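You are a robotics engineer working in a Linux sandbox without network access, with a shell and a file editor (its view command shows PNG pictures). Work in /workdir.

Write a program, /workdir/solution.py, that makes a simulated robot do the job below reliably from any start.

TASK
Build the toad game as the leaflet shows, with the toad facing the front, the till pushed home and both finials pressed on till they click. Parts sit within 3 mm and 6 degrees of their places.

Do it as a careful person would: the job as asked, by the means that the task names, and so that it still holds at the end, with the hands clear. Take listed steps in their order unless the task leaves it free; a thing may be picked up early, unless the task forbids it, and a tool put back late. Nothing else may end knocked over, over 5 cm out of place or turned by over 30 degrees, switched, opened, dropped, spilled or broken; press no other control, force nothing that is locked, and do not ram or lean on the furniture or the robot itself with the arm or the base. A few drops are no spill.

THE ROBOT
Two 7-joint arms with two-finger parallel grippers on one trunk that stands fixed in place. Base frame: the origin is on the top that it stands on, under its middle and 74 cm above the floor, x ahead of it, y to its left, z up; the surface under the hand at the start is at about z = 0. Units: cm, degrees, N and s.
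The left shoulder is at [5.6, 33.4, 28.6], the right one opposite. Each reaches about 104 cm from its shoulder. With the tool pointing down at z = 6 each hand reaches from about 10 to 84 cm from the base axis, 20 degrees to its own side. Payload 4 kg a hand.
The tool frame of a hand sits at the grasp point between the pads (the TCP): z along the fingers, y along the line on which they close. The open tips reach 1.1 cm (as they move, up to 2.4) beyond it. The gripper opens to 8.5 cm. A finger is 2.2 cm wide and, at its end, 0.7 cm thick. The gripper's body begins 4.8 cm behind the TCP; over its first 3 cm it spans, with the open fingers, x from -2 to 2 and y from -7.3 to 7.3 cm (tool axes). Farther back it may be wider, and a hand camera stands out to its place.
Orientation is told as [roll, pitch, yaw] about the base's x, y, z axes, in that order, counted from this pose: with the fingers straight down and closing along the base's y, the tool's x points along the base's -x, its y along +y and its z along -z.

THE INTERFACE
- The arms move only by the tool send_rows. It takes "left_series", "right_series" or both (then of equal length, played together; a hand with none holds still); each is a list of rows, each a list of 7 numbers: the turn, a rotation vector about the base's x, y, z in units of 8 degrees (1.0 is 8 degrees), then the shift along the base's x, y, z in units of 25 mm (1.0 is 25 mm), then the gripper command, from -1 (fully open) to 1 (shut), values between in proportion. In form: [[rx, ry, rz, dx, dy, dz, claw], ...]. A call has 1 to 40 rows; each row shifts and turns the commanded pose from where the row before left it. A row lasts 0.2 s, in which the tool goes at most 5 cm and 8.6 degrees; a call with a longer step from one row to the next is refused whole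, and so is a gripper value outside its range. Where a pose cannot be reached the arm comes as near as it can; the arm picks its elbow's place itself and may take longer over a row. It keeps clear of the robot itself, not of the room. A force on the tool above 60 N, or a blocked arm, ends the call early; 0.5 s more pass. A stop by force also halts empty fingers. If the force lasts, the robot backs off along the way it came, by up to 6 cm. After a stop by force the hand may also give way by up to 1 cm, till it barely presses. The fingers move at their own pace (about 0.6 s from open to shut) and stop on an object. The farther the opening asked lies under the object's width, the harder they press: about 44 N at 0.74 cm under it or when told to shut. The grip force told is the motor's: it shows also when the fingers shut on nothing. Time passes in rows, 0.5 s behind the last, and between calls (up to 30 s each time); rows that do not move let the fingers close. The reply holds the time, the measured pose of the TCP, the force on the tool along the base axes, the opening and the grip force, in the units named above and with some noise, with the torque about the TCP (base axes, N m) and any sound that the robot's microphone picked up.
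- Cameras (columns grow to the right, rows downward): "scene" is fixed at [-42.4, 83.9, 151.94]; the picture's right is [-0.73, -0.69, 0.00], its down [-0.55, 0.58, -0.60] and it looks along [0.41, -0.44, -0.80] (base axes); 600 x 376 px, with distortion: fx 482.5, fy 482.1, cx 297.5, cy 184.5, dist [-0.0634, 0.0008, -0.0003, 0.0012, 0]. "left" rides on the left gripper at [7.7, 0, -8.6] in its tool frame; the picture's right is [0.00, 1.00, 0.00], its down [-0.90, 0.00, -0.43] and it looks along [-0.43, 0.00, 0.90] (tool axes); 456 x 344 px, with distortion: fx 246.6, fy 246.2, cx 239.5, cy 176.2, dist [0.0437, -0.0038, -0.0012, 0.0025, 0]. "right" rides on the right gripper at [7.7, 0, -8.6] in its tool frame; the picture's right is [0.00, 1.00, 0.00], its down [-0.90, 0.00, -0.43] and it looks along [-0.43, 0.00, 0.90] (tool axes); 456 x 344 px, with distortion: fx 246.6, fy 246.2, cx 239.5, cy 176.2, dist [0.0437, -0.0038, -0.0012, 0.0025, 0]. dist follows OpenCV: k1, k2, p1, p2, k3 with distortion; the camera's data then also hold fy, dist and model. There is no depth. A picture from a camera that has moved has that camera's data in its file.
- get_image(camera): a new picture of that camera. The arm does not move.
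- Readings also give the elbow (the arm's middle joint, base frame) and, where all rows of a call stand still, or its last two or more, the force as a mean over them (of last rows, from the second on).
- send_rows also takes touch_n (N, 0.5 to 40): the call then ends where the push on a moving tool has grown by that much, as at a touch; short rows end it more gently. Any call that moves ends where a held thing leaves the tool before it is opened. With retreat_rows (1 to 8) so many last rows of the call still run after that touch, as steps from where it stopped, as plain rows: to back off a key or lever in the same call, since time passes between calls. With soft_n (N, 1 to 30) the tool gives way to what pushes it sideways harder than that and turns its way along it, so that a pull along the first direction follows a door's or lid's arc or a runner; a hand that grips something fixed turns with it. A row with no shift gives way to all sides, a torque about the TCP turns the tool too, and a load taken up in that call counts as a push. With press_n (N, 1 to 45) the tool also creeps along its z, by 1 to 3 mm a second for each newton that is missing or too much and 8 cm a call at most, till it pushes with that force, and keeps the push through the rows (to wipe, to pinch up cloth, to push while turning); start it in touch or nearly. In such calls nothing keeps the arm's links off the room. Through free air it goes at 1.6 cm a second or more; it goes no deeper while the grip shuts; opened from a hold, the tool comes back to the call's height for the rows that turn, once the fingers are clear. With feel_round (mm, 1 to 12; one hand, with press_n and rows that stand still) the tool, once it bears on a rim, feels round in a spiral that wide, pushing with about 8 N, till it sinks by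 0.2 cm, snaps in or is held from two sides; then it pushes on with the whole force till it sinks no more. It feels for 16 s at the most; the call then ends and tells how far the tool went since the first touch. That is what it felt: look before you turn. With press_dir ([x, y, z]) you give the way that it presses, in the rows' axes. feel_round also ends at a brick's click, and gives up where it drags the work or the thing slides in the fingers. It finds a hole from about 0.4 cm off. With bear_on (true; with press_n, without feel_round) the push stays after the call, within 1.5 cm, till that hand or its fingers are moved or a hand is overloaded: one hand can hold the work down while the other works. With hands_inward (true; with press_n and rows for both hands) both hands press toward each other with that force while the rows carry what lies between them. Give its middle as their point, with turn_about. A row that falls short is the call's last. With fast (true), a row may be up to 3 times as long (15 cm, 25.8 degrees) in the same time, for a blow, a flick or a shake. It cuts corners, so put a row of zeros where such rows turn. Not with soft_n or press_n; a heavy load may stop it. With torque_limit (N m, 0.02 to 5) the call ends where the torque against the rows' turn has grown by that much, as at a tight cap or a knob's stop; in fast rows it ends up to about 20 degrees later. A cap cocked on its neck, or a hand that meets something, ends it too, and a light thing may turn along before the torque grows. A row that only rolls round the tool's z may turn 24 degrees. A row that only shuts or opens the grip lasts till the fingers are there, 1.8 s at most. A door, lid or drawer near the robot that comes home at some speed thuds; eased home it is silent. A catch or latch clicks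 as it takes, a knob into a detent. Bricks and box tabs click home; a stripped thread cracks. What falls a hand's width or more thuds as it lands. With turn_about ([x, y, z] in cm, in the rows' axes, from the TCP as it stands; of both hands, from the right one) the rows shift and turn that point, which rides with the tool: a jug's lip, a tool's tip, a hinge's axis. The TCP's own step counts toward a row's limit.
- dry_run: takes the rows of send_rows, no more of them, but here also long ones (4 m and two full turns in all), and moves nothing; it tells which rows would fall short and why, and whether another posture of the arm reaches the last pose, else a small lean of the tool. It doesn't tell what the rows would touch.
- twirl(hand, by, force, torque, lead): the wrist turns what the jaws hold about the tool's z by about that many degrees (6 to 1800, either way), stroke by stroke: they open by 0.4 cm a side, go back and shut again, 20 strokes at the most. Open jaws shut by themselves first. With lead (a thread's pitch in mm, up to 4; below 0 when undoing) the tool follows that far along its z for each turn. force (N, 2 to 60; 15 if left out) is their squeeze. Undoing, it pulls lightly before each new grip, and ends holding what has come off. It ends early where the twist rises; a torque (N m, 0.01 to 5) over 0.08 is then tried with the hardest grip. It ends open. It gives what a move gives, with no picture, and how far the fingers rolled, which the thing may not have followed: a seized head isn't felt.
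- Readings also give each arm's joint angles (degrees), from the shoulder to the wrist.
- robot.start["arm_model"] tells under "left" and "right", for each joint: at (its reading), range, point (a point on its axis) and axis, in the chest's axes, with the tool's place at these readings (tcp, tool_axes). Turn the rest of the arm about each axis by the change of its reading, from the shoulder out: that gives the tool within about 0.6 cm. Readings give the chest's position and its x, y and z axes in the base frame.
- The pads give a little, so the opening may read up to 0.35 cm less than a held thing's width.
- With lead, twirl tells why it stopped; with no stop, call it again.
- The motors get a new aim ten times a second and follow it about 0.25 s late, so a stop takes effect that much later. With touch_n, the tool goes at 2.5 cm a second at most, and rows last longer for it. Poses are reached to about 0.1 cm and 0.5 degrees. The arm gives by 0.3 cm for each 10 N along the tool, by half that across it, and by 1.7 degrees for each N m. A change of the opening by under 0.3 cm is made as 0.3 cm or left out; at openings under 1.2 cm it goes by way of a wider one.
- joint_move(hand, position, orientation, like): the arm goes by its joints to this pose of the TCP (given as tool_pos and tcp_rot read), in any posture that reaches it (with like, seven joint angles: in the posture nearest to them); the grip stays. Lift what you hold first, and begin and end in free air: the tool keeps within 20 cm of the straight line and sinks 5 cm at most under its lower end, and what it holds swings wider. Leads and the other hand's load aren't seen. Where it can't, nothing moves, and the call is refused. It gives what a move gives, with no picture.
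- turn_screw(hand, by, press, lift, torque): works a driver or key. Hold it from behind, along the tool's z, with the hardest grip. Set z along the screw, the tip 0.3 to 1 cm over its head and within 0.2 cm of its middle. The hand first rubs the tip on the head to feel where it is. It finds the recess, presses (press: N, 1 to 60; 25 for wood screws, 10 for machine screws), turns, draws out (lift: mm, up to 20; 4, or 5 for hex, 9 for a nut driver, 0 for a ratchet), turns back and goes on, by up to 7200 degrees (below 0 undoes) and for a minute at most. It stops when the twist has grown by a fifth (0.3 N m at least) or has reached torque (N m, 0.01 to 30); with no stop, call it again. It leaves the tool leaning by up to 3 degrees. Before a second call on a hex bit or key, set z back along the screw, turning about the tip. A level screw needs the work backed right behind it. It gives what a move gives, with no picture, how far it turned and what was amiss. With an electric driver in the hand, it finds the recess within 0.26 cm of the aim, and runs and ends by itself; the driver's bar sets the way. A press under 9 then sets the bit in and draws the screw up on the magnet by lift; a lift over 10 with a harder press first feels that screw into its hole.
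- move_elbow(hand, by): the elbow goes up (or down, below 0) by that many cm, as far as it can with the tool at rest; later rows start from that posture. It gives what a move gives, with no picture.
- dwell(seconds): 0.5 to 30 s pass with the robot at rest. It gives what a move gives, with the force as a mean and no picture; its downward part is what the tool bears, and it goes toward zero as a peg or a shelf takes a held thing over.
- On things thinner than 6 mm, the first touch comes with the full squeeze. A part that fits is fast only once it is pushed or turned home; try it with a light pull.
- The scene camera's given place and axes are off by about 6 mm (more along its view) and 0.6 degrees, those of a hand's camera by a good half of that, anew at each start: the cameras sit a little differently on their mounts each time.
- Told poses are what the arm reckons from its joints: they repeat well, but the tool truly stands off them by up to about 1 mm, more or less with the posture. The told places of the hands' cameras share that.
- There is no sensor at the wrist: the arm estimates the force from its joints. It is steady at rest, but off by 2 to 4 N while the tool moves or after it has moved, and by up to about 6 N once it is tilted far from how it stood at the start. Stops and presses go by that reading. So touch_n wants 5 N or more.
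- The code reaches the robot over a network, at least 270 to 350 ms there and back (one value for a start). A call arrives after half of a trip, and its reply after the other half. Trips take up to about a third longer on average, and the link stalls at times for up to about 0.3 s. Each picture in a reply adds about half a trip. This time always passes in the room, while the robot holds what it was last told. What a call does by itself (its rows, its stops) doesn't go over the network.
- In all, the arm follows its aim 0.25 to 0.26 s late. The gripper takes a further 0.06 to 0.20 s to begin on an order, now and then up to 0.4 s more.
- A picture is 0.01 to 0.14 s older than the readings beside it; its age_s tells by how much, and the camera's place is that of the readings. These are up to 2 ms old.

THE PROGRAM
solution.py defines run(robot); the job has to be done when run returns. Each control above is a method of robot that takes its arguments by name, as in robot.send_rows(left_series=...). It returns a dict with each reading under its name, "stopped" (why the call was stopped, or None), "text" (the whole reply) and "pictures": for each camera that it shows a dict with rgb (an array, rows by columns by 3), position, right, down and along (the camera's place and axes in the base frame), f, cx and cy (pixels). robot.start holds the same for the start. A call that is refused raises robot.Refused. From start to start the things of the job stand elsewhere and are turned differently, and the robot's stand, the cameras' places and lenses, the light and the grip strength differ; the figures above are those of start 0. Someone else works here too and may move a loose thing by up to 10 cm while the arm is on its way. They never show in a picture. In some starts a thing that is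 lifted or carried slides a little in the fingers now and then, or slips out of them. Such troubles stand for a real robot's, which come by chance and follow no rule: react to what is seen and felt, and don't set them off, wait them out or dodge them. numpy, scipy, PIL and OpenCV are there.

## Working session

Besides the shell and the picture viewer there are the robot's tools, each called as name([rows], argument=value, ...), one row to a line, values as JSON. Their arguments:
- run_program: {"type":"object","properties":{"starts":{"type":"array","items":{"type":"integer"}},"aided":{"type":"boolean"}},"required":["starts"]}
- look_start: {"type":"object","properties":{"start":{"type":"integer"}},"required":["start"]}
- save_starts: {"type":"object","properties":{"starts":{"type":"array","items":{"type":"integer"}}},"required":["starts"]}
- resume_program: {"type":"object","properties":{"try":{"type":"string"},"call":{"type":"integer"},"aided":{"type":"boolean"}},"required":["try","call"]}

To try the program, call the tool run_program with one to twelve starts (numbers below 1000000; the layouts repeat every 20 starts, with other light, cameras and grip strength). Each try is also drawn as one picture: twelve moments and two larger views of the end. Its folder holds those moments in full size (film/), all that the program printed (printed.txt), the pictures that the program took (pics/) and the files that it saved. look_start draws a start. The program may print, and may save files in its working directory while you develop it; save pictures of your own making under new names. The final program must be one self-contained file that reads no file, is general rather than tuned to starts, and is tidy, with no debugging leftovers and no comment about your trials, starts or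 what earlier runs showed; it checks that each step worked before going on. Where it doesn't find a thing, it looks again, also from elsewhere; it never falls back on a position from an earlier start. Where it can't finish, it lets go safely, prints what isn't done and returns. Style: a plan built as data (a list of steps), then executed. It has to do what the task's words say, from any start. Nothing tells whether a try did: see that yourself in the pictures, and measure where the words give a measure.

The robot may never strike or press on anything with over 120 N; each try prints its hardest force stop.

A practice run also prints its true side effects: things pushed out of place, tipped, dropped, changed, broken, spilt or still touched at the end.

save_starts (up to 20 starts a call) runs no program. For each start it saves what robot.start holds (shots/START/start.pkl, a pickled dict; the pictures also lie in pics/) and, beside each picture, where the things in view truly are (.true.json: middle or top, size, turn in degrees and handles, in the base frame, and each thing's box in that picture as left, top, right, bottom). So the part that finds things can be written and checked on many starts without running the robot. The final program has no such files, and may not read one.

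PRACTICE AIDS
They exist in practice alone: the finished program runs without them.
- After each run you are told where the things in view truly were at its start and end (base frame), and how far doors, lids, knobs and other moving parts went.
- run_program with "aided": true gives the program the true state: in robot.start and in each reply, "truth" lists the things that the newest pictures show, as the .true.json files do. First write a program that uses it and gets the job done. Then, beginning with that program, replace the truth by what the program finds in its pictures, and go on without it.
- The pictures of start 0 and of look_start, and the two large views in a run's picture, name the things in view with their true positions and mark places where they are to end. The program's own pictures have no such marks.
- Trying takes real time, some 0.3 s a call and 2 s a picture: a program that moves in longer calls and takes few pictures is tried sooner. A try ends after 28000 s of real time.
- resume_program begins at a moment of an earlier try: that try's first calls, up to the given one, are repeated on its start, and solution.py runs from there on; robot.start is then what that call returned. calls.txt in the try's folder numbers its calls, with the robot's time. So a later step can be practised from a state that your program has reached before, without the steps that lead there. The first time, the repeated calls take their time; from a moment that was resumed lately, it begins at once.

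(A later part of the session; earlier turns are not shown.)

View /workdir/tmp/a.png

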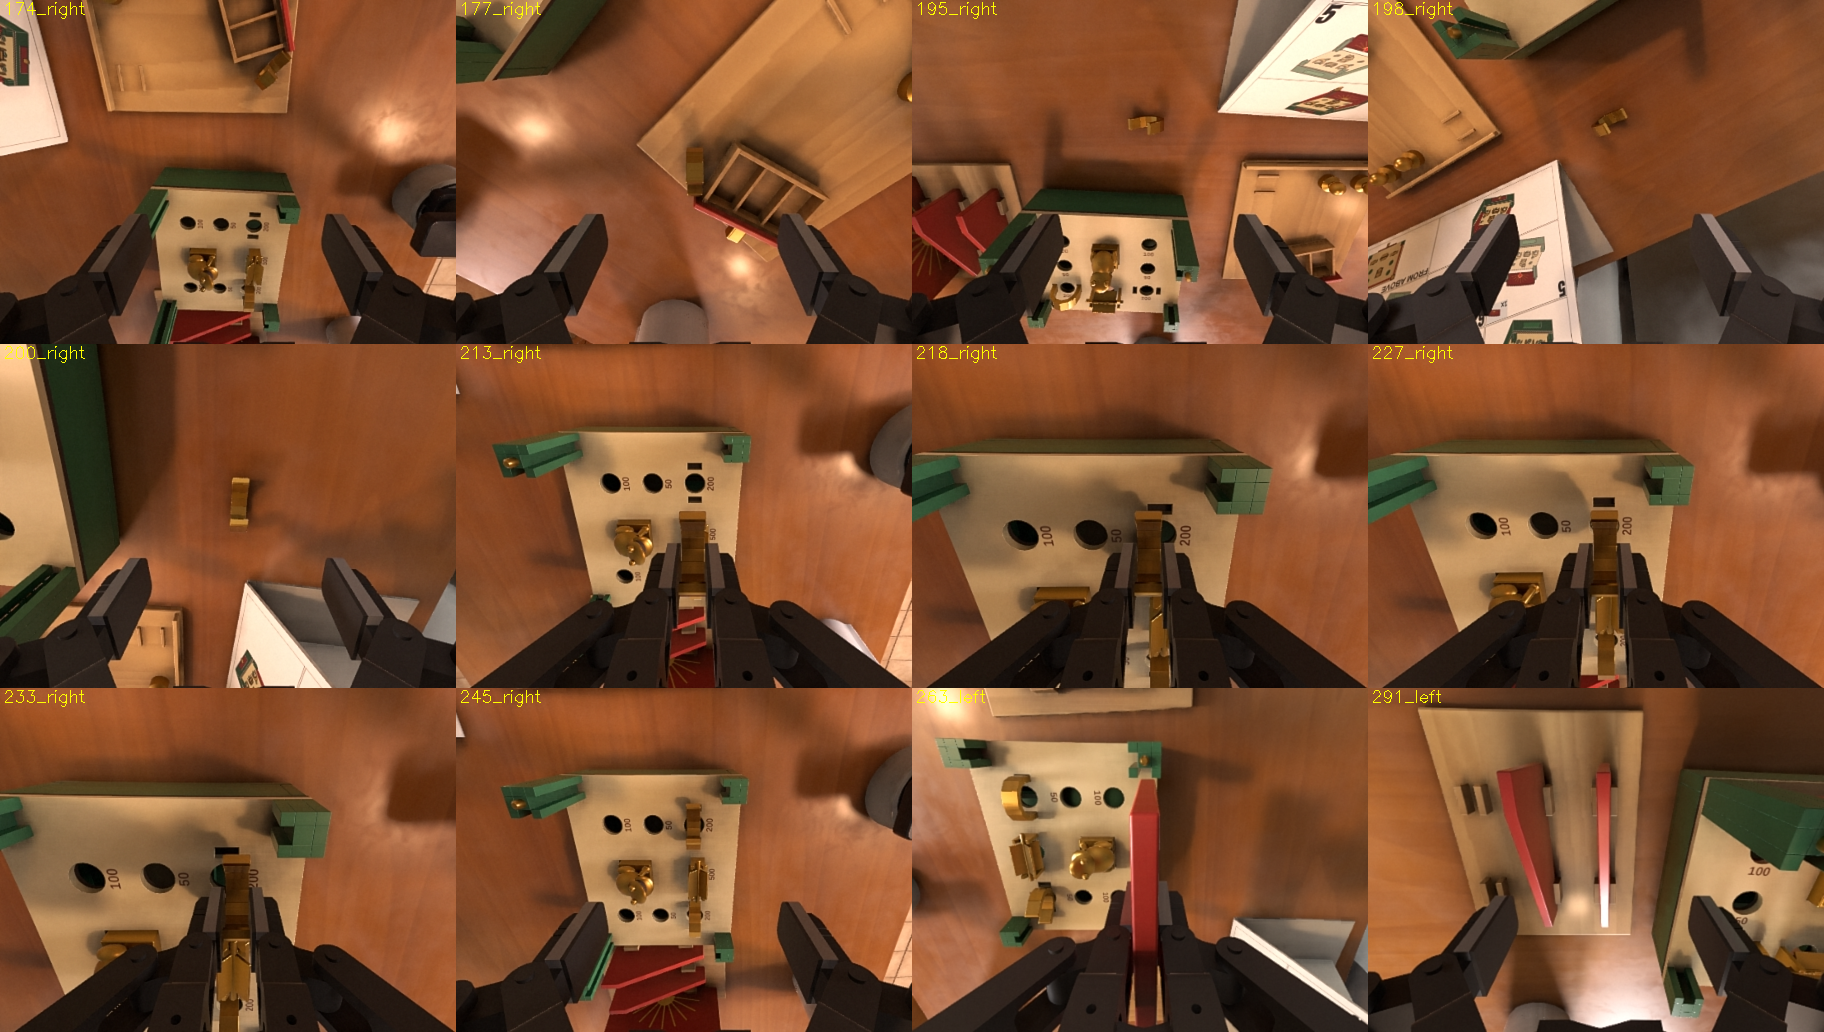

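View /workdir/tmp/b.png

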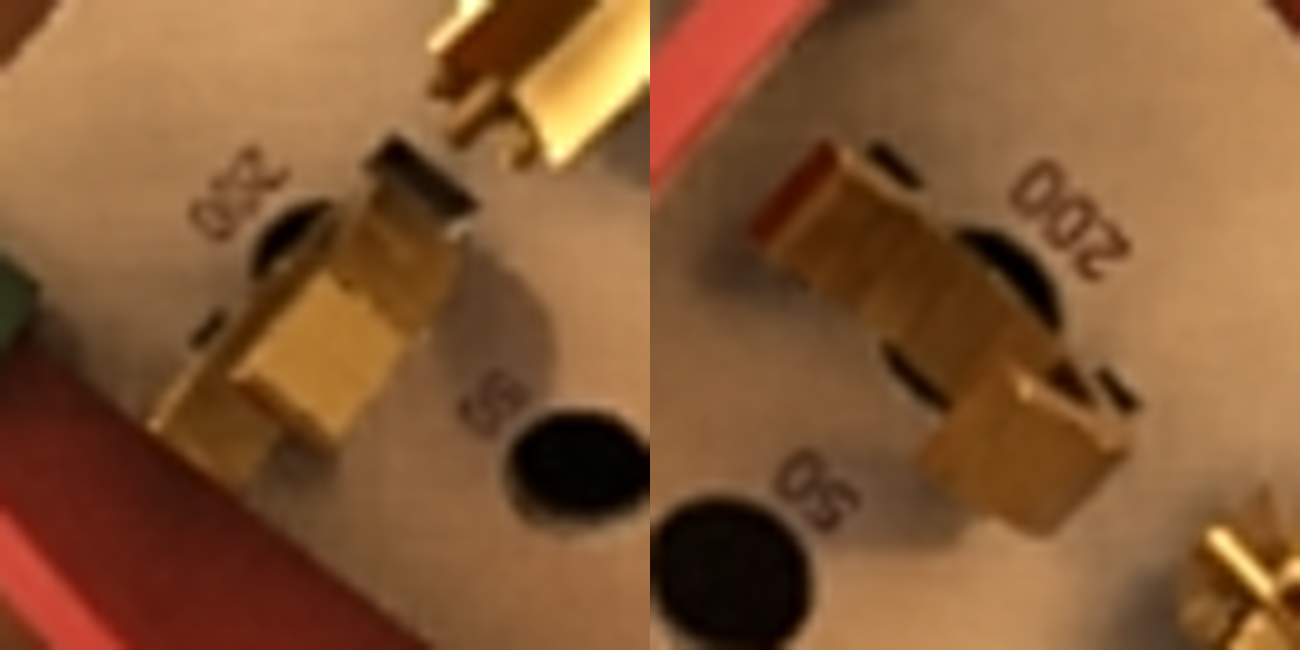

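```bash
cd /workdir; cat src/e_scene.py; sed -n 58,70p src/c2_parts.py; sed -n 138,147p src/c2_parts.py
```

```text
# ---------------------------------------------------------------------------
# What is on the table
# ---------------------------------------------------------------------------

class Thing:
    """A part or a piece of the furnishing, and where it was last seen. It is level if it lies in one of its rests."""

    def __init__(self, kind, pose, level=True):
        self.kind, self.shape, self.pose, self.level, self.lost = kind, kind.shape, pose, level, False

    def __iter__(self):
        return iter((self.shape, self.pose))

    @property
    def middle(self):
        return apply(self.pose, self.shape.middle)

    def lies_as(self, other, distance=0.5, angle=20):
        return self.kind is other.kind and any(
            within(self.pose @ twin, other.pose, distance, angle) for twin in self.kind.twins)


class Fitted(Thing):
    """A part in its seat: it goes where the cabinet goes. It isn't fast while it still needs a push."""

    def __init__(self, kind, seat, cabinet, fast=True):
        self.kind, self.shape, self.seat, self.cabinet, self.fast = kind, kind.shape, seat, cabinet, fast

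    @property
    def pose(self):
        return self.cabinet.pose @ self.seat


def solids_of(bodies, above=-np.inf, colours=()):
    """The solids that may hide a thing, since they reach above some height, or pass for it by their colour."""
    return [patch for patch in patches(bodies)
            if patch.normal is None and (patch.points[:, 2].max() > above or patch.colour in colours)]


def best_match(evidence, group, poses, colours, span):
    return max((evidence.match(group, pose, colours, span) for pose in poses), key=lambda match: match.score)


def sharpen(kind, group, match, views, solids, turns):
    """Searches finely round a rough match."""
    radius = kind.shape.radius
    for span in (0.3 * radius, 0.1 * radius):
        middle = apply(match.pose, kind.shape.middle)
        evidence = Evidence(views, solids, middle, 2 * radius, min(0.25, radius / 22))
        poses = [about(middle, turn(Z, angle)) @ match.pose for angle in turns]
        match, turns = best_match(evidence, group, poses, kind.colours, span), np.divide(turns, 3)
    return match


def resting_poses(kind, views, solids, place):
    """For each way in which a part can rest, the few headings near a place that explain the most pixels."""
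    group, radius = [Body(kind.shape, SAME)], kind.shape.radius
    for rotation, period in kind.rests:
        rest = resting(kind.shape, rotation)
        evidence = Evidence(views, solids, place + apply(rest, kind.shape.middle), 2.5 * radius + 2, radius / 12)
        matches = [evidence.match(group, shift(place) @ turn(Z, angle) @ rest, kind.colours, 2 + radius / 4)
                   for angle in range(0, period, 15)]
        scores = np.array([match.score for match in matches])
        peaks = scores >= np.maximum(np.maximum(np.roll(scores, 1), np.roll(scores, -1)), 0.8 * scores.max())
        for index in sorted(np.flatnonzero(peaks), key=lambda index: -scores[index])[:3]:
            if matches[index].share > 0.1:
                yield sharpen(kind, group, matches[index], views, solids, (-10, -5, 0, 5, 10)).pose


def tumbled_poses(kind, views, solids, place):
    """Poses near a place, turned any way and at any height, that explain its pixels; bred from random ones."""
    shape, random = kind.shape, np.random.default_rng(0)
    levels = [Evidence(views, solids, place + height * Z, shape.radius + 2, 0.3) for height in np.arange(0.5, 9, 0.5)]
    middle = max(levels, key=lambda level: level.accord(kind.colours[0])).middle
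    floor = place[2] - 2.2 * (place[2] == DECK and shape.radius < 4)    # small parts sink into the deck's holes
    evidence = Evidence(views, solids, middle, 2.5 * shape.radius + 2, shape.radius / 16)

    def matched(pose, span):
        return evidence.match([Body(shape, SAME)], raised_clear(shape, pose, floor), kind.colours, span)

    turns = Rotation.random(500, random_state=random).as_rotvec(degrees=True)
    found = [matched(shift(middle) @ turn(vector) @ shift(-shape.middle), 2 + shape.radius / 4) for vector in turns]
    for count, spread in (32, 12), (16, 7), (10, 4), (8, 2):
        found = sorted(found, key=lambda match: -match.score)[:count]
        for number, _ in itertools.product(range(count), range(15)):
            change = spread * random.normal(size=6) * (0, 0, shape.radius / 60, 1, 1, 1)
            trial = matched(nudged(Body(shape, found[number].pose), change), 0.2 * shape.radius)
            found[number] = max(found[number], trial, key=lambda match: match.score)
    return [match.pose for match in found if match.share > 0.2]


def raised_clear(shape, pose, ground):
    return shift(0, 0, max(0, ground - lowest(shape, pose))) @ pose


def grounded(shape, pose, others):
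    """Pictures tell a height badly: this lets a body down, or up, onto what lies just under it."""
    poses = [shift(0, 0, lift) @ pose for lift in np.arange(-1, 1.01, 0.05)]
    free = np.array([min(clearance([Body(shape, pose)], others, 0.1), lowest(shape, pose)) for pose in poses])
    first = np.argmax(free > min(free[-1], 0) - 0.04)
    return poses[first] if first else pose


Guess = namedtuple("Guess", "merit support part")


class Scene:
    """The furnishing, the loose parts and the parts already fitted to the cabinet."""

    def __init__(self):
        self.furnishing, self.loose, self.fitted = {}, [], {}
        self.misses, self.mistakes = [], []     # where hands failed; where parts turned out not to be

    @contextmanager
    def attempt(self, arm, tool):
        """Keeps a hand's pose on record unless all goes well there, so that other ways are tried next."""
        self.misses.append((arm, tool))
        yield
        self.misses.pop()

    @property
    def cabinet(self):
        return self.furnishing["cabinet"].pose

    def game(self):
        """The cabinet and what is fitted to it, in the cabinet's frame."""
        return [Body(CABINET, SAME)] + [Body(part.shape, part.seat) for part in self.fitted.values()]

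    def bodies(self, *without):
        things = [*self.furnishing.values(), *self.loose, *self.fitted.values()]
        return [Body(*thing) for thing in things if thing not in without]

    def ground(self, point):
        """Height of what a part would stand on here."""
        tops = [0.0]
        for name, top in ("board", 0.8), ("rack", 0.8), ("cabinet", DECK):
            if name in self.furnishing:
                shape, pose = self.furnishing[name]
                if np.all(np.abs(apply(inv(pose), point)[:2]) < shape.corners.max(0)[:2]):
                    tops.append(top)
        return max(tops)

    def missing(self):
        known = [part.kind.name for part in [*self.loose, *self.fitted.values()]]
        return [kind for name, kind in KINDS.items() if known.count(name) < kind.count]

    def agreement(self, thing, views, span=0.5):
        """How well the views bear out that a thing is still where it was."""
        radius = thing.shape.radius
        others = solids_of(self.bodies(thing), lowest(*thing) + 1, thing.kind.colours)
        evidence = Evidence(views, others, thing.middle, 2 * radius, min(0.25, radius / 22))
        return evidence.match([Body(thing.shape, SAME)], thing.pose, thing.kind.colours, span)

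    def gone(self, thing, views):
        """Whether the views show its place, and there neither its colour nor its edges."""
        match = self.agreement(thing, views)
        return match.seen > 0.5 and match.share < 0 and match.share + 2 * settle(
            thing, views, (0.15, 0.15, 0.05, 0, 0, 3), self.bodies(thing), (3, 1.5))[1].support < 0

    def offsets(self, views):
        """How far to the side of its seat the views show each fitted part, in the cabinet's frame."""
        def placing(number, index, values):
            errors, shifts = values[:6 * len(views)].reshape(-1, 6), values[6 * len(views):].reshape(-1, 2)
            return shown(views[number], errors[number]) @ self.cabinet @ shift(*shifts[index], 0) @ game[index].pose

        game, things = self.game(), [self.furnishing["cabinet"], *self.fitted.values()]
        sightings = [Sighting(thing.shape, view, partial(placing, number, index), view.hand + self.bodies(thing))
                     for number, view in enumerate(views) for index, thing in enumerate(things)]
        found = measure(sightings, [0.15] * 6 * len(views) + [0, 0] + [0.25, 0.25] * len(self.fitted))
        return dict(zip(self.fitted, found.values[6 * len(views) + 2:].reshape(-1, 2)))

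    def seat_part(self, name, part, seat, fast):
        self.loose.remove(part)
        self.fitted[name] = Fitted(part.kind, seat, self.furnishing["cabinet"], fast)

    def unseat(self, name):
        part = self.fitted.pop(name)
        self.loose.append(Thing(part.kind, part.pose))
        self.loose[-1].lost = True

    def find_furnishing(self, kind, views):
        """Searches the whole table for the cabinet, a tray or the leaflet; gives the score of the find, or 0."""
        if kind.shape is CABINET:
            group, solids = self.game(), solids_of(self.loose, DECK)
            if any(part.shape in WALLS for part in self.fitted.values()):       # the walls tint the deck
                kind = replace(kind, colours=["red", "brass", "dark", "green"])
        else:
            group = [Body(kind.shape, SAME)]
            solids = solids_of(self.bodies(self.furnishing.get(kind.name)), 2.5, kind.colours)
        x = 58 if kind.shape is LEAFLET else 33
        evidence = Evidence(views, solids, (x, 0, kind.shape.middle[2]), (50, 80), 0.7)
        poses = [shift(x, 0, 0) @ turn(Z, angle) @ rest for rest, span in kind.rests for angle in range(0, span, 10)]
        match = best_match(evidence, group, poses, kind.colours, (20, 50))
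        flips = [match, match._replace(pose=match.pose @ HALF_TURN)][:1 + (kind.shape is CABINET)]
        match = max((sharpen(kind, group, flip, views, solids, (-6, -3, 0, 3, 6)) for flip in flips),
                    key=lambda flip: flip.score)
        if match.share < 0.05 or match.seen < 0.3:
            return 0
        rim_near = kind.shape is BOARD and match.pose[0, 1] < 0
        thing = self.furnishing.setdefault(kind.name, Thing(kind, SAME))
        thing.pose, thing.lost = match.pose @ HALF_TURN if rim_near else match.pose, False
        return match.score

    def find_trays(self, views):
        """The two trays look alike, so each gets the first choice once, and the better outcome counts."""
        others, outcomes = {name: thing for name, thing in self.furnishing.items() if name not in TRAYS}, []
        for names in itertools.permutations(TRAYS):
            self.furnishing = dict(others)
            outcomes.append((sum(self.find_furnishing(FURNISHING[name], views) for name in names), self.furnishing))
        self.furnishing = max(outcomes, key=lambda outcome: outcome[0])[1]

    def revise(self, kind, views):
        """Searches anew for a tray or the leaflet that isn't known, or whose place shows without its edges."""
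        thing = self.furnishing.get(kind.name)
        if not thing:
            self.find_furnishing(kind, views)
        elif self.agreement(thing, views).seen > 0.6:
            support = self.refine(thing, views)
            before = thing.pose
            if support < 0.55 and self.find_furnishing(kind, views) and self.refine(thing, views) < support + 0.2:
                thing.pose = before

    def find_parts(self, views, around, fallen=False):
        """Searches round a place for the parts whose whereabouts aren't known, the best fits first.

        Parts that have fallen may also lie in their seats, or aslant on other things.
        """
        for colour in "red", "brass":
            while wanted := [kind for kind in self.missing() if kind.colours[0] == colour]:
                spots = self.spots(views, colour, around)[:2 * len(wanted) + 3]
                guesses = self.guesses(resting_poses, wanted, views, spots)
                guesses += [self.guess(part, views) for part in self.in_seats() if fallen and part.kind in wanted]
                if fallen and not any(guess.support > 0.7 and guess.merit > 0 for guess in guesses):
                    guesses += self.guesses(tumbled_poses, wanted, views, spots[:2])
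                count = len(self.loose)
                for merit, _, part in sorted(guesses, key=lambda guess: -guess.merit):
                    if part.kind in self.missing() and self.guess(part, views).merit > 0.6 * merit > 0:
                        self.loose.append(part)
                if len(self.loose) == count:
                    break

    def in_seats(self):
        """Parts as they would lie in the seats that count as empty; walls may also have caught on the way down."""
        return [Thing(step.kind, self.cabinet @ shift(0, 0, rise) @ step.seat, not rise) for step in PLAN
                for rise in ((0, 2) if step.kind.shape in WALLS else (0,)) if step.name not in self.fitted]

    def guesses(self, poses, kinds, views, spots):
        """Rates the poses found at some spots; one that reaches into the cabinet is less likely."""
        def depth(part):
            return -clearance([part], [Body(CABINET, self.cabinet)], 0)

        parts = [Thing(kind, pose, poses is resting_poses) for spot in spots for kind in kinds
                 for pose in poses(kind, views, *spot)]
        guesses = [self.guess(part, views) for part in parts if depth(part) < 0.6]
        return [guess._replace(merit=guess.merit * min(1, 1.15 - 0.6 * depth(guess.part))) for guess in guesses]

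    def guess(self, part, views):
        """Rates a part's pose by the pixels that it explains and by how well its edges fit."""
        support = self.refine(part, views) - (0 if part.level else 0.08)
        match = self.agreement(part, views)
        free = clearance([part], [*self.loose, *self.fitted.values()], 0.1) > -0.45
        likely = free and match.seen > 0.5 and support > 0.2 and support + match.share > 0.72
        errors = sum(part.lies_as(other) for other in self.mistakes)
        return Guess(match.score * support * likely * 0.85 ** errors, support, part)

    def spots(self, views, colour, around):
        """Places with pixels of a colour that nothing known explains, each with the solids that may hide it."""
        found = []
        for level in 0, DECK:
            solids = solids_of(self.bodies(), level + 1, [colour]) + solids_of(self.loose)
            for place in Evidence(views, solids, (*around[:2], level + 2), 22, 0.25).blobs(colour, 1):
                if abs(self.ground(place) - level) < 1:
                    found.append((solids, np.r_[place[:2], self.ground(place)]))
        return found

    def refine(self, thing, views):
        """Brings a thing's pose in line with its edges; gives how well they support it."""
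        others, starts = self.bodies(thing), [(thing.pose, 0)]
        if not thing.level and len(views) > 1:
            afloat = settle(thing, views, (0.4, 0.4, 0.4, 8, 8, 8), others)[0]
            starts = [(grounded(thing.shape, afloat, others), 0), (afloat, 0.1)]
        fits = [(*settle(Body(thing.shape, pose), views, (0.4, 0.4, 0, 0, 0, 10), others), doubt)
                for pose, doubt in starts]
        thing.pose, found, doubt = max(fits, key=lambda fit: fit[1].support - fit[2])
        return found.support - doubt


def find_cast(views):
    """Finds a camera's colour cast, as the one under which its views show the bare cabinet best."""
    def merit(cream):
        balance(views, cream)
        scene = Scene()
        score = scene.find_furnishing(FURNISHING["cabinet"], views)
        return score and score * max(0, scene.refine(scene.furnishing["cabinet"], views) - 0.3)

    balance(views, max([views[0].camera.cream, *common_tones(views)], key=merit))
def resting(shape, rotation):
    """The pose in which a shape, so turned, stands on z = 0 with its middle over the origin."""
    middle = apply(rotation, shape.middle)
    return shift(-middle[0], -middle[1], -apply(rotation, shape.corners)[:, 2].min()) @ rotation


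# A rough grip serves to set a part down or to hand it over, never to bring it into its seat.
Grip = namedtuple("Grip", "tool width effort rough")


def grips(pinch, across, width, bite, leans=(0,), rolls=(0, 180), effort=0.0, rough=False):
    """Tool poses in a part's frame. The pads close on the pinch point; their tips pass it by the bite."""
    tools = [shift(pinch) @ turn(across, lean) @ align(Y, across) @ DOWN @ turn(Z, roll)
    twins: tuple = (SAME,)              # the turns that leave it the same
    count: int = 1
    steady: float = 0                   # the tilt from which it rocks back upright
    tops: tuple = ()                    # where it is pressed down, each with how far its height there may be off


TRAYS, FACING_READER = ("board", "rack"), turn(Z, -95)
FURNISHING = {kind.name: kind for kind in [
    Kind("cabinet", CABINET, ["cream", "dark", "green"]), Kind("board", BOARD, ["tray"], [(SAME, 180)]),
    Kind("rack", RACK, ["tray"], [(SAME, 180)]), Kind("leaflet", LEAFLET, ["paper"], [(FACING_READER, 20)])]}
```

```bash
cd /workdir; cat src/m_plan.py
```

```text
# ---------------------------------------------------------------------------
# Choosing grips and ways
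# ---------------------------------------------------------------------------

# A way to take or leave a part: its pose and the fingers' opening there. It is
# left on the "table", in its "seat" or in the other "hand", which takes a twin of it by a grip.
Hold = namedtuple("Hold", "cost pose opening place twin grip", defaults=["table", None, None])
Carry = namedtuple("Carry", "cost arm part grip source")
Drag = namedtuple("Drag", "cost arm way landing")
LIFTS = (0.4, 1.5, 3, 6, 10)
FARTHEST = 32       # how far a hand goes over to the other's side if it must
STEEPEST = 56       # the most that the hand leans near the table
AJAR = 0.8          # how far from home the till is let go
GAP = 0.35          # between a part and the cabinet when they are lined up
SPREAD = 3.0        # the fingers' opening when they drag a wall
MOST_STRAIN = 12


def cheapest(options):
    return min(filter(None, options), key=lambda option: option.cost, default=None)


def hands(tools, gap):
    return [Body(shape, tool) for tool in tools for shape in gripper_shapes(round(gap, 1))]


def room(tools, gap, obstacles, enough=0.6):
    """How far the hand stays from the table and the obstacles at these poses; its body needs more."""
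    least = enough
    for shape, margin in zip(gripper_shapes(round(gap, 1)), (0, 0.35)):
        bodies = [Body(shape, tool) for tool in tools]
        least = min(least, clearance(bodies, obstacles, enough + margin) - margin,
                    min(lowest(*body) for body in bodies) - margin)
    return least


def way_out(tool):
    """The steepest direction in which the open fingers leave a part without pushing it."""
    return unit(Z - tool[2, 1] * tool[:3, 1])


def pinches(shape, pose):
    """Rough grips from above for a part that lies any way: wherever the pads would meet it at opposite points.

    A small part turns to suit the fingers, so for it slanting and shallow grips count too, as a last resort.
    """
    tilts, leans, most_doubt = ([0], (0, -25, 25), 0) if shape in WALLS else ((0, -20, 20), range(-42, 43, 14), 8)
    points, centres = apply(pose, shape.skin), (apply(pose, shape.middle), crown(shape, pose) - 0.4 * Z)
    axes = [(turn(Z, yaw) @ turn(X, tilt))[:3, 1] for yaw in range(0, 360, 15) for tilt in tilts]
    axes += [*pose[:3, :3].T, *-pose[:3, :3].T]
    for centre, axis, lean, side, depth in itertools.product(centres, axes, leans, (0, -0.9, 0.9), (1, 0.2)):
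        level = turn(Z, heading(axis) - 90)
        tips = shift(centre) @ align(level[:3, 1], axis) @ level @ turn(Y, lean) @ DOWN @ shift(side, 0, depth)
        local = apply(inv(tips), points)
        local, *beside = (local[(np.abs(local[:, 0] - x) < 1) & (local[:, 2] < 0)] for x in (0, -0.35, 0.35))
        if all(map(len, [local, *beside])) and 2 * EMPTY < (width := np.ptp(local[:, 1])) < OPEN - 0.5:
            near, far = (local[way * local[:, 1] > np.max(way * local[:, 1]) - 0.06, ::2] for way in (-1, 1))
            slant = length(np.max([near.min(0) - far.max(0), far.min(0) - near.max(0)], 0).clip(0)) / width
            taper = abs(np.ptp(beside[0][:, 1]) - np.ptp(beside[1][:, 1]))
            bite = -max(near[:, 1].min(), far[:, 1].min())
            doubt = 10 * max(0, slant - 0.15) + np.clip(10 * taper - 3.5, 0, 2) + 25 * max(0, 0.3 - bite)
            if doubt <= most_doubt:
                tool = tips @ shift(0, local[:, 1].max() - width / 2, -fingertip(width))
                yield Grip(inv(pose) @ tool, width, (8 + doubt if doubt else 3) + width + abs(side) - depth, True)


class Planner:
    """Finds how a part gets to its seat: straight, or set down or handed over on the way.

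    It remembers what it has worked out, so it serves for one state of the scene only.
    """

    def __init__(self, scene, arms, part, step, cabinet):
        self.arms, self.part, self.step, self.cabinet, self.misses = arms, part, step, cabinet, scene.misses
        self.around = scene.bodies(part, scene.furnishing["cabinet"], *scene.fitted.values()) + [Body(STAND, SAME)]
        self.obstacles = self.around + [Body(shape, cabinet @ place) for shape, place in scene.game()]
        self.known = {}

    def remembered(self, work, *arguments):
        key = work.__name__, *(item.round(2).tobytes() if isinstance(item, np.ndarray) else item for item in arguments)
            self.known[key] = work(*arguments)

    def bother(self, arm, tool):
        """The cost of bringing a hand down to a pose: its strain there and above, and the failures there so far."""
        failures = sum(1 + (other is arm) for other, miss in self.misses if within(tool, miss, 1, 20))
        return max(arm.strain(tool), arm.strain(raised(tool, OVER_GAME))) + failures

    def hold(self, arm, pose, grip):
        """How the hand takes or leaves the part at this pose, from above; None if it can't."""
        tool = pose @ grip.tool
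        lean = slope(-tool[:3, 2])
        if lean > STEEPEST or room([tool], grip.width, self.obstacles) < 0.06:
            return None
        way = [shift(lift * way_out(tool)) @ tool for lift in LIFTS]
        for play in 0.8, 0.5, 0.3, 0.15:
            opening = min(grip.width + 2 * play, OPEN)
            free = room(way, opening, self.obstacles + [Body(self.part.shape, pose)])
            if free > min(0.5 * play, 0.25) and room([tool], opening, self.obstacles) > 0.04:
                cost = self.bother(arm, tool) + (lean / 40) ** 2 + 0.3 / free
                return Hold(cost + 2 * abs(tool[2, 1]), pose, opening) if cost < MOST_STRAIN else None
        return None

    def seating(self, arm, grip):
        """The best way to bring the part, so held, into its seat."""
        def option(seat):
            if self.part.shape is not TILL:
                hold = self.hold(arm, self.cabinet @ seat, grip)
                return hold and hold._replace(place="seat")
            way = [self.cabinet @ shift(np.add(self.step.gates[0], (0, y, 0))) @ seat for y in (-GAP, 1, 3, 6 - AJAR)]
            first, last = self.hold(arm, way[0], grip), self.hold(arm, way[-1], grip)
            free = clearance([Body(TILL, pose) for pose in way], self.around, 1)
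            if first and last and free > 0.2:
                return Hold(max(first.cost, last.cost) + 0.3 / free, self.cabinet @ seat, last.opening, "seat")
            return None

        return None if grip.rough else cheapest(option(self.step.seat @ twin) for twin in self.part.kind.twins)

    def can_seat(self):
        return any(self.onward(arm, grip, 1) for arm in self.arms for grip in self.part.kind.grips)

    def spots(self, arm):
        """Free places on an arm's side of the table, the roomy and near ones first."""
        places = np.array(list(itertools.product(range(15, 56, 4), arm.outward * np.arange(-12, 61, 4), [0.0])))
        free = np.min([shape.distance(apply(inv(pose), places + 0.4 * Z)) for shape, pose in self.obstacles], 0)
        feet = np.vstack([apply(pose, shape.corners)[:, :2] for shape, pose in self.obstacles])
        sides = ConvexHull(feet).equations      # the table reaches at least as far as the things on it
        free = np.minimum(free, 4 - np.max(places[:, :2] @ sides[:, :2].T + sides[:, 2], axis=1))
        free -= min(self.part.shape.radius, 6)
        merit = np.minimum(free, 6) - 0.12 * length(places - self.part.middle) - 0.2 * np.abs(places[:, 0] - 39)
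        chosen = []
        for index in np.argsort(-merit):
            if free[index] > 0 and all(length(places[index] - place) > 9 for place in chosen):
                chosen.append(places[index])
        return chosen[:4]

    def layings(self, arm, grip, rotation):
        """Ways to set the part down so turned, each with the pose in which it then comes to rest."""
        kind, rest = self.part.kind, resting(self.part.shape, rotation)
        back = -(rest @ grip.tool)[:3, 2]
        rock = np.clip(slope(back) - 42, 0, kind.steady if slope(rest[:3, 2]) < 1 else 0)
        rocked = shift(0, 0, 0.1) @ resting(kind.shape, turn(unit(np.cross(back, Z)), rock) @ rotation)
        for spot in self.remembered(self.spots, arm) if slope(back) - rock < STEEPEST else []:
            places = [shift(spot) @ turn(Z, angle) for angle in range(0, 360, 45)]
            options = [(self.hold(arm, place @ rocked, grip), place @ rest) for place in places
                       if clearance([Body(kind.shape, place @ rest)], self.obstacles, 1.1) > 1]
            yield from sorted((option for option in options if option[0]), key=lambda option: option[0].cost)

    def staging(self, arm, grip, carries):
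        """Where to set down the part, so held, to get it to its seat in so many more carries."""
        best = None
        for rotation, _ in self.part.kind.rests:
            for hold, landing in itertools.islice(self.layings(arm, grip, rotation), 10):
                if carry := self.remembered(self.carry, landing, carries):
                    best = cheapest([best, hold._replace(cost=hold.cost + carry.cost / 2)])
                    if carry.cost < 3 * carries:
                        break
            if best:
                break
        return best

    def riddance(self, arm, grip):
        """Where to set down the part at all: as it can lie, or else as it hangs from the hand."""
        for rotation, _ in self.part.kind.rests:
            for hold, _ in self.layings(arm, grip, rotation):
                return hold
        hanging, opening = resting(self.part.shape, DOWN @ inv(grip.tool)), min(grip.width + 1.6, OPEN)
        poses = [shift(spot) @ turn(Z, yaw) @ hanging for spot in self.spots(arm) for yaw in range(0, 360, 45)]
        costs = [arm.strain(pose @ grip.tool) - 10 * clearance(hands([pose @ grip.tool], opening), self.obstacles, 1)
                 for pose in poses]
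        return cheapest(Hold(cost, pose, opening) for cost, pose in zip(costs, poses))

    def handover(self, giver, grip):
        """Where to hold out the part so that the other hand takes it by a grip that serves for the seat."""
        taker, opening, options = giver.other, 4.0, []
        giving = hands([grip.tool @ shift(0, 0, -back) for back in (0, 4, 8)], min(grip.width + 1.6, OPEN))
        for wanted, twin in itertools.product(self.part.kind.grips, self.part.kind.twins):
            tool = twin @ wanted.tool
            taking = hands([tool @ shift(0, 0, -back) for back in (0, 4, 8)], opening)
            if not options and self.onward(taker, wanted, 1) and clearance(taking, giving, 2.1) > 2:
                spread = align(tool[:3, 2] - grip.tool[:3, 2], giver.outward * Y)
                for y, roll in itertools.product((-20, 0, 20), range(0, 360, 45)):
                    pose = shift(38, y, 26) @ turn(Y, roll) @ spread @ shift(-self.part.shape.middle)
                    bodies = [Body(shape, pose @ place) for shape, place in [*giving, *taking, (self.part.shape, SAME)]]
                    if min(lowest(*body) for body in bodies) > 5 and clearance(bodies, self.obstacles, 3.1) > 3:
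                        cost = giver.strain(pose @ grip.tool) + taker.strain(pose @ tool) + pose[2, :3] @ tool[:3, 2]
                        options.append(Hold(cost + 4, pose, opening, "hand", twin, wanted))
        return cheapest(option for option in options if option.cost < MOST_STRAIN)

    def onward(self, arm, grip, carries):
        """Where the part, so held, is to go next to be in its seat after so many carries."""
        key = arm, grip.tool.round(2).tobytes(), grip.rough, carries
            self.known[key] = self.seating(arm, grip) if carries == 1 else self.staging(arm, grip, carries - 1)
            if carries == 2 and self.part.shape.radius > 8 and not self.known[key]:
                self.known[key] = self.handover(arm, grip)

    def carry(self, pose, carries):
        """The first of so many carries that take the part from this pose to its seat, or None."""
        takings, best = [], None
        for arm, grip in itertools.product(self.arms, self.part.kind.grips):
            if arm.outward * pose[1, 3] > -15 and (carries > 1 or self.onward(arm, grip, 1)):
                hold = cheapest(self.hold(arm, pose @ twin, grip) for twin in self.part.kind.twins)
                takings += [Carry(hold.cost + grip.effort + arm.parked, arm, self.part, grip, hold)] if hold else []
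        for taking in sorted(takings, key=lambda taking: taking.cost):
            if (not best or carries == 1) and (target := self.onward(taking.arm, taking.grip, carries)):
                best = cheapest([best, taking._replace(cost=taking.cost + target.cost)])
        return best

    def salvage(self):
        """Any way to pick the part up, if only to set it down in the open."""
        kind, pose, best = self.part.kind, self.part.pose, None
        takings = [(pose @ twin, grip) for twin in kind.twins for grip in kind.grips]
        takings += [(pose, grip) for grip in pinches(*self.part)]
        arms = [arm for arm in self.arms if arm.outward * pose[1, 3] > -FARTHEST]
        for (twin, grip), arm in itertools.product(sorted(takings, key=lambda taking: taking[1].effort), arms):
            if (not best or grip.effort < best.cost) and (hold := self.hold(arm, twin, grip)):
                best = cheapest([best, Carry(hold.cost + grip.effort, arm, self.part, grip, hold)])
        return best

    def slides(self):
        """Ways along which the part can be slid, as lists of motions, the shortest first."""
        (shape, pose), middle = self.part, self.part.middle
        lifted = shift(0, 0, 0.3) @ pose
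        overlap = min(clearance([Body(shape, lifted)], self.obstacles, 1), 0) - 0.1
        queue, motions = [(0, [(0, 0, 0)])], {}
        while queue and len(motions) < 12000:
            distance, places = heapq.heappop(queue)
            x, y, angle = place = places[-1]
            if place not in motions:
                motions[place] = shift(x, y, 0) @ about(middle, turn(Z, 6 * angle))
                if clearance([Body(shape, motions[place] @ lifted)], self.obstacles, 0.1) > overlap:
                    yield [motions[place] for place in places]
                    for step in itertools.product((-1, 0, 1), repeat=3):
                        heapq.heappush(queue, (distance + length(step), places + [tuple(np.add(place, step))]))

    def pressings(self):
        """Poses in which two fingertips come down on a wall that lies flat, each with its cost."""
        (shape, pose), tips = self.part, np.outer((-1, 1), (SPREAD / 2 + 0.35) * Y)
        for along, across, roll, lean in itertools.product(
                (0, -3, 3, -5, 5), (0, -2, 2), range(0, 360, 90), (0, -20, 20)):
            place = shift(apply(pose, shape.middle + (along, 0, across))) @ turn(Z, heading(pose[:3, 0]) + roll)
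            tool = shift(0, 0, 0.4) @ place @ turn(Y, lean) @ DOWN @ shift(0, 0, -fingertip(SPREAD))
            if (shape.distance(apply(inv(pose) @ place, tips) * (1, 0, 1)).max() < -0.3
                    and room([shift(lift * Z) @ tool for lift in LIFTS], SPREAD, self.obstacles) > 0.2):
                yield np.hypot(along, across) / 2 + abs(lean) / 15, tool

    def dragging(self):
        """How two fingertips, pressed on a fallen wall, slide it to the nearest place where it can be gripped."""
        def strain(arm, tool):
            return self.bother(arm, tool) if arm.outward * tool[1, 3] > 2 - FARTHEST else np.inf

        def open_to_hand(tool):
            return (clearance(hands([tool], OPEN), self.obstacles, 1.1) > 1
                    and min(strain(arm, tool) for arm in self.arms) < MOST_STRAIN / 2)

        (shape, pose), middle, kind = self.part, self.part.middle, self.part.kind
        up = pose[:3, 1] * np.sign(pose[2, 1])
        if shape not in WALLS or slope(up) > 35:
            return None
        flat = shift(*middle[:2], 0) @ resting(shape, align(up, Z) @ pose)
        takers = [flat @ twin @ grip.tool for twin in kind.twins for grip in kind.grips]
        takers = [tool for tool in takers if slope(-tool[:3, 2]) < 10]
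        pressers = [(cost + strain(arm, tool), arm, tool) for cost, tool in self.pressings() for arm in self.arms]
        pressers = sorted((presser for presser in pressers if presser[0] < MOST_STRAIN), key=lambda presser: presser[0])
        for way in self.slides() if pressers else []:
            if (clearance([Body(shape, way[-1] @ flat)], self.obstacles, 0.1) > 0
                    and any(open_to_hand(way[-1] @ tool) for tool in takers)):
                drags = [Drag(cost + strain(arm, way[-1] @ tool), arm, [move @ tool for move in way], way[-1] @ flat)
                         for cost, arm, tool in pressers[:24]]
                if drag := cheapest(drag for drag in drags
                                    if drag.cost < 1.5 * MOST_STRAIN and room(drag.way, SPREAD, self.obstacles) > 0.2):
                    return drag
        return None
```

```bash
cd /workdir; ls runs/046_start221/pics/*.png | xargs -n1 basename | sed 's/.png//; s/_right/r/; s/_left/l/' | tr '\n' ' '; cat > t140.py <<'E'
import cv2,numpy as np,sys,glob,os
d=f'runs/{sys.argv[1]}/pics/'; lo,hi=int(sys.argv[2]),int(sys.argv[3]); ims=[]
for f in sorted(glob.glob(d+'*.png')):
    n=os.path.basename(f)[:-4]
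    if lo<=int(n.split('_')[0])<=hi and 'scene' not in n:
        im=cv2.resize(cv2.imread(f)[20:280,60:400],None,fx=.92,fy=.92,interpolation=cv2.INTER_AREA); cv2.putText(im,n,(3,14),0,.5,(0,255,255),1); ims.append(im)
while len(ims)%6: ims.append(ims[0]*0)
cv2.imwrite('tmp/a.png',np.vstack([np.hstack(ims[i:i+6]) for i in range(0,len(ims),6)]))
E
python t140.py 046_start221 148 370
```

```text
000l 000r 000_scene 002r 004l 013l 015l 018l 020l 025r 027r 030r 033r 036r 046r 052r 065r 068r 071r 074r 086r 092r 101r 104r 118r 123r 132r 135r 145r 150r 162r 167r 178r 183r 199r 202r 204r 206r 208r 221r 227r 241r 247r 257r 262r 282r 285r 287r 295r 297r 299r 302r 304r 315r 317r 319r 321r 324r 341r 344r 346r 358r 363r 379r 382l 393l 395l 397l 401l 408l 422l 429l 432l 435l 439l 441l 445l 452l 478l 489l 492l 494l 498l 500l 504l 512l 535r 548r 553r 564r 576r 586r 591r 602r 614r 624r 627r 630r 636r 638r 644r 653r 655r 
```

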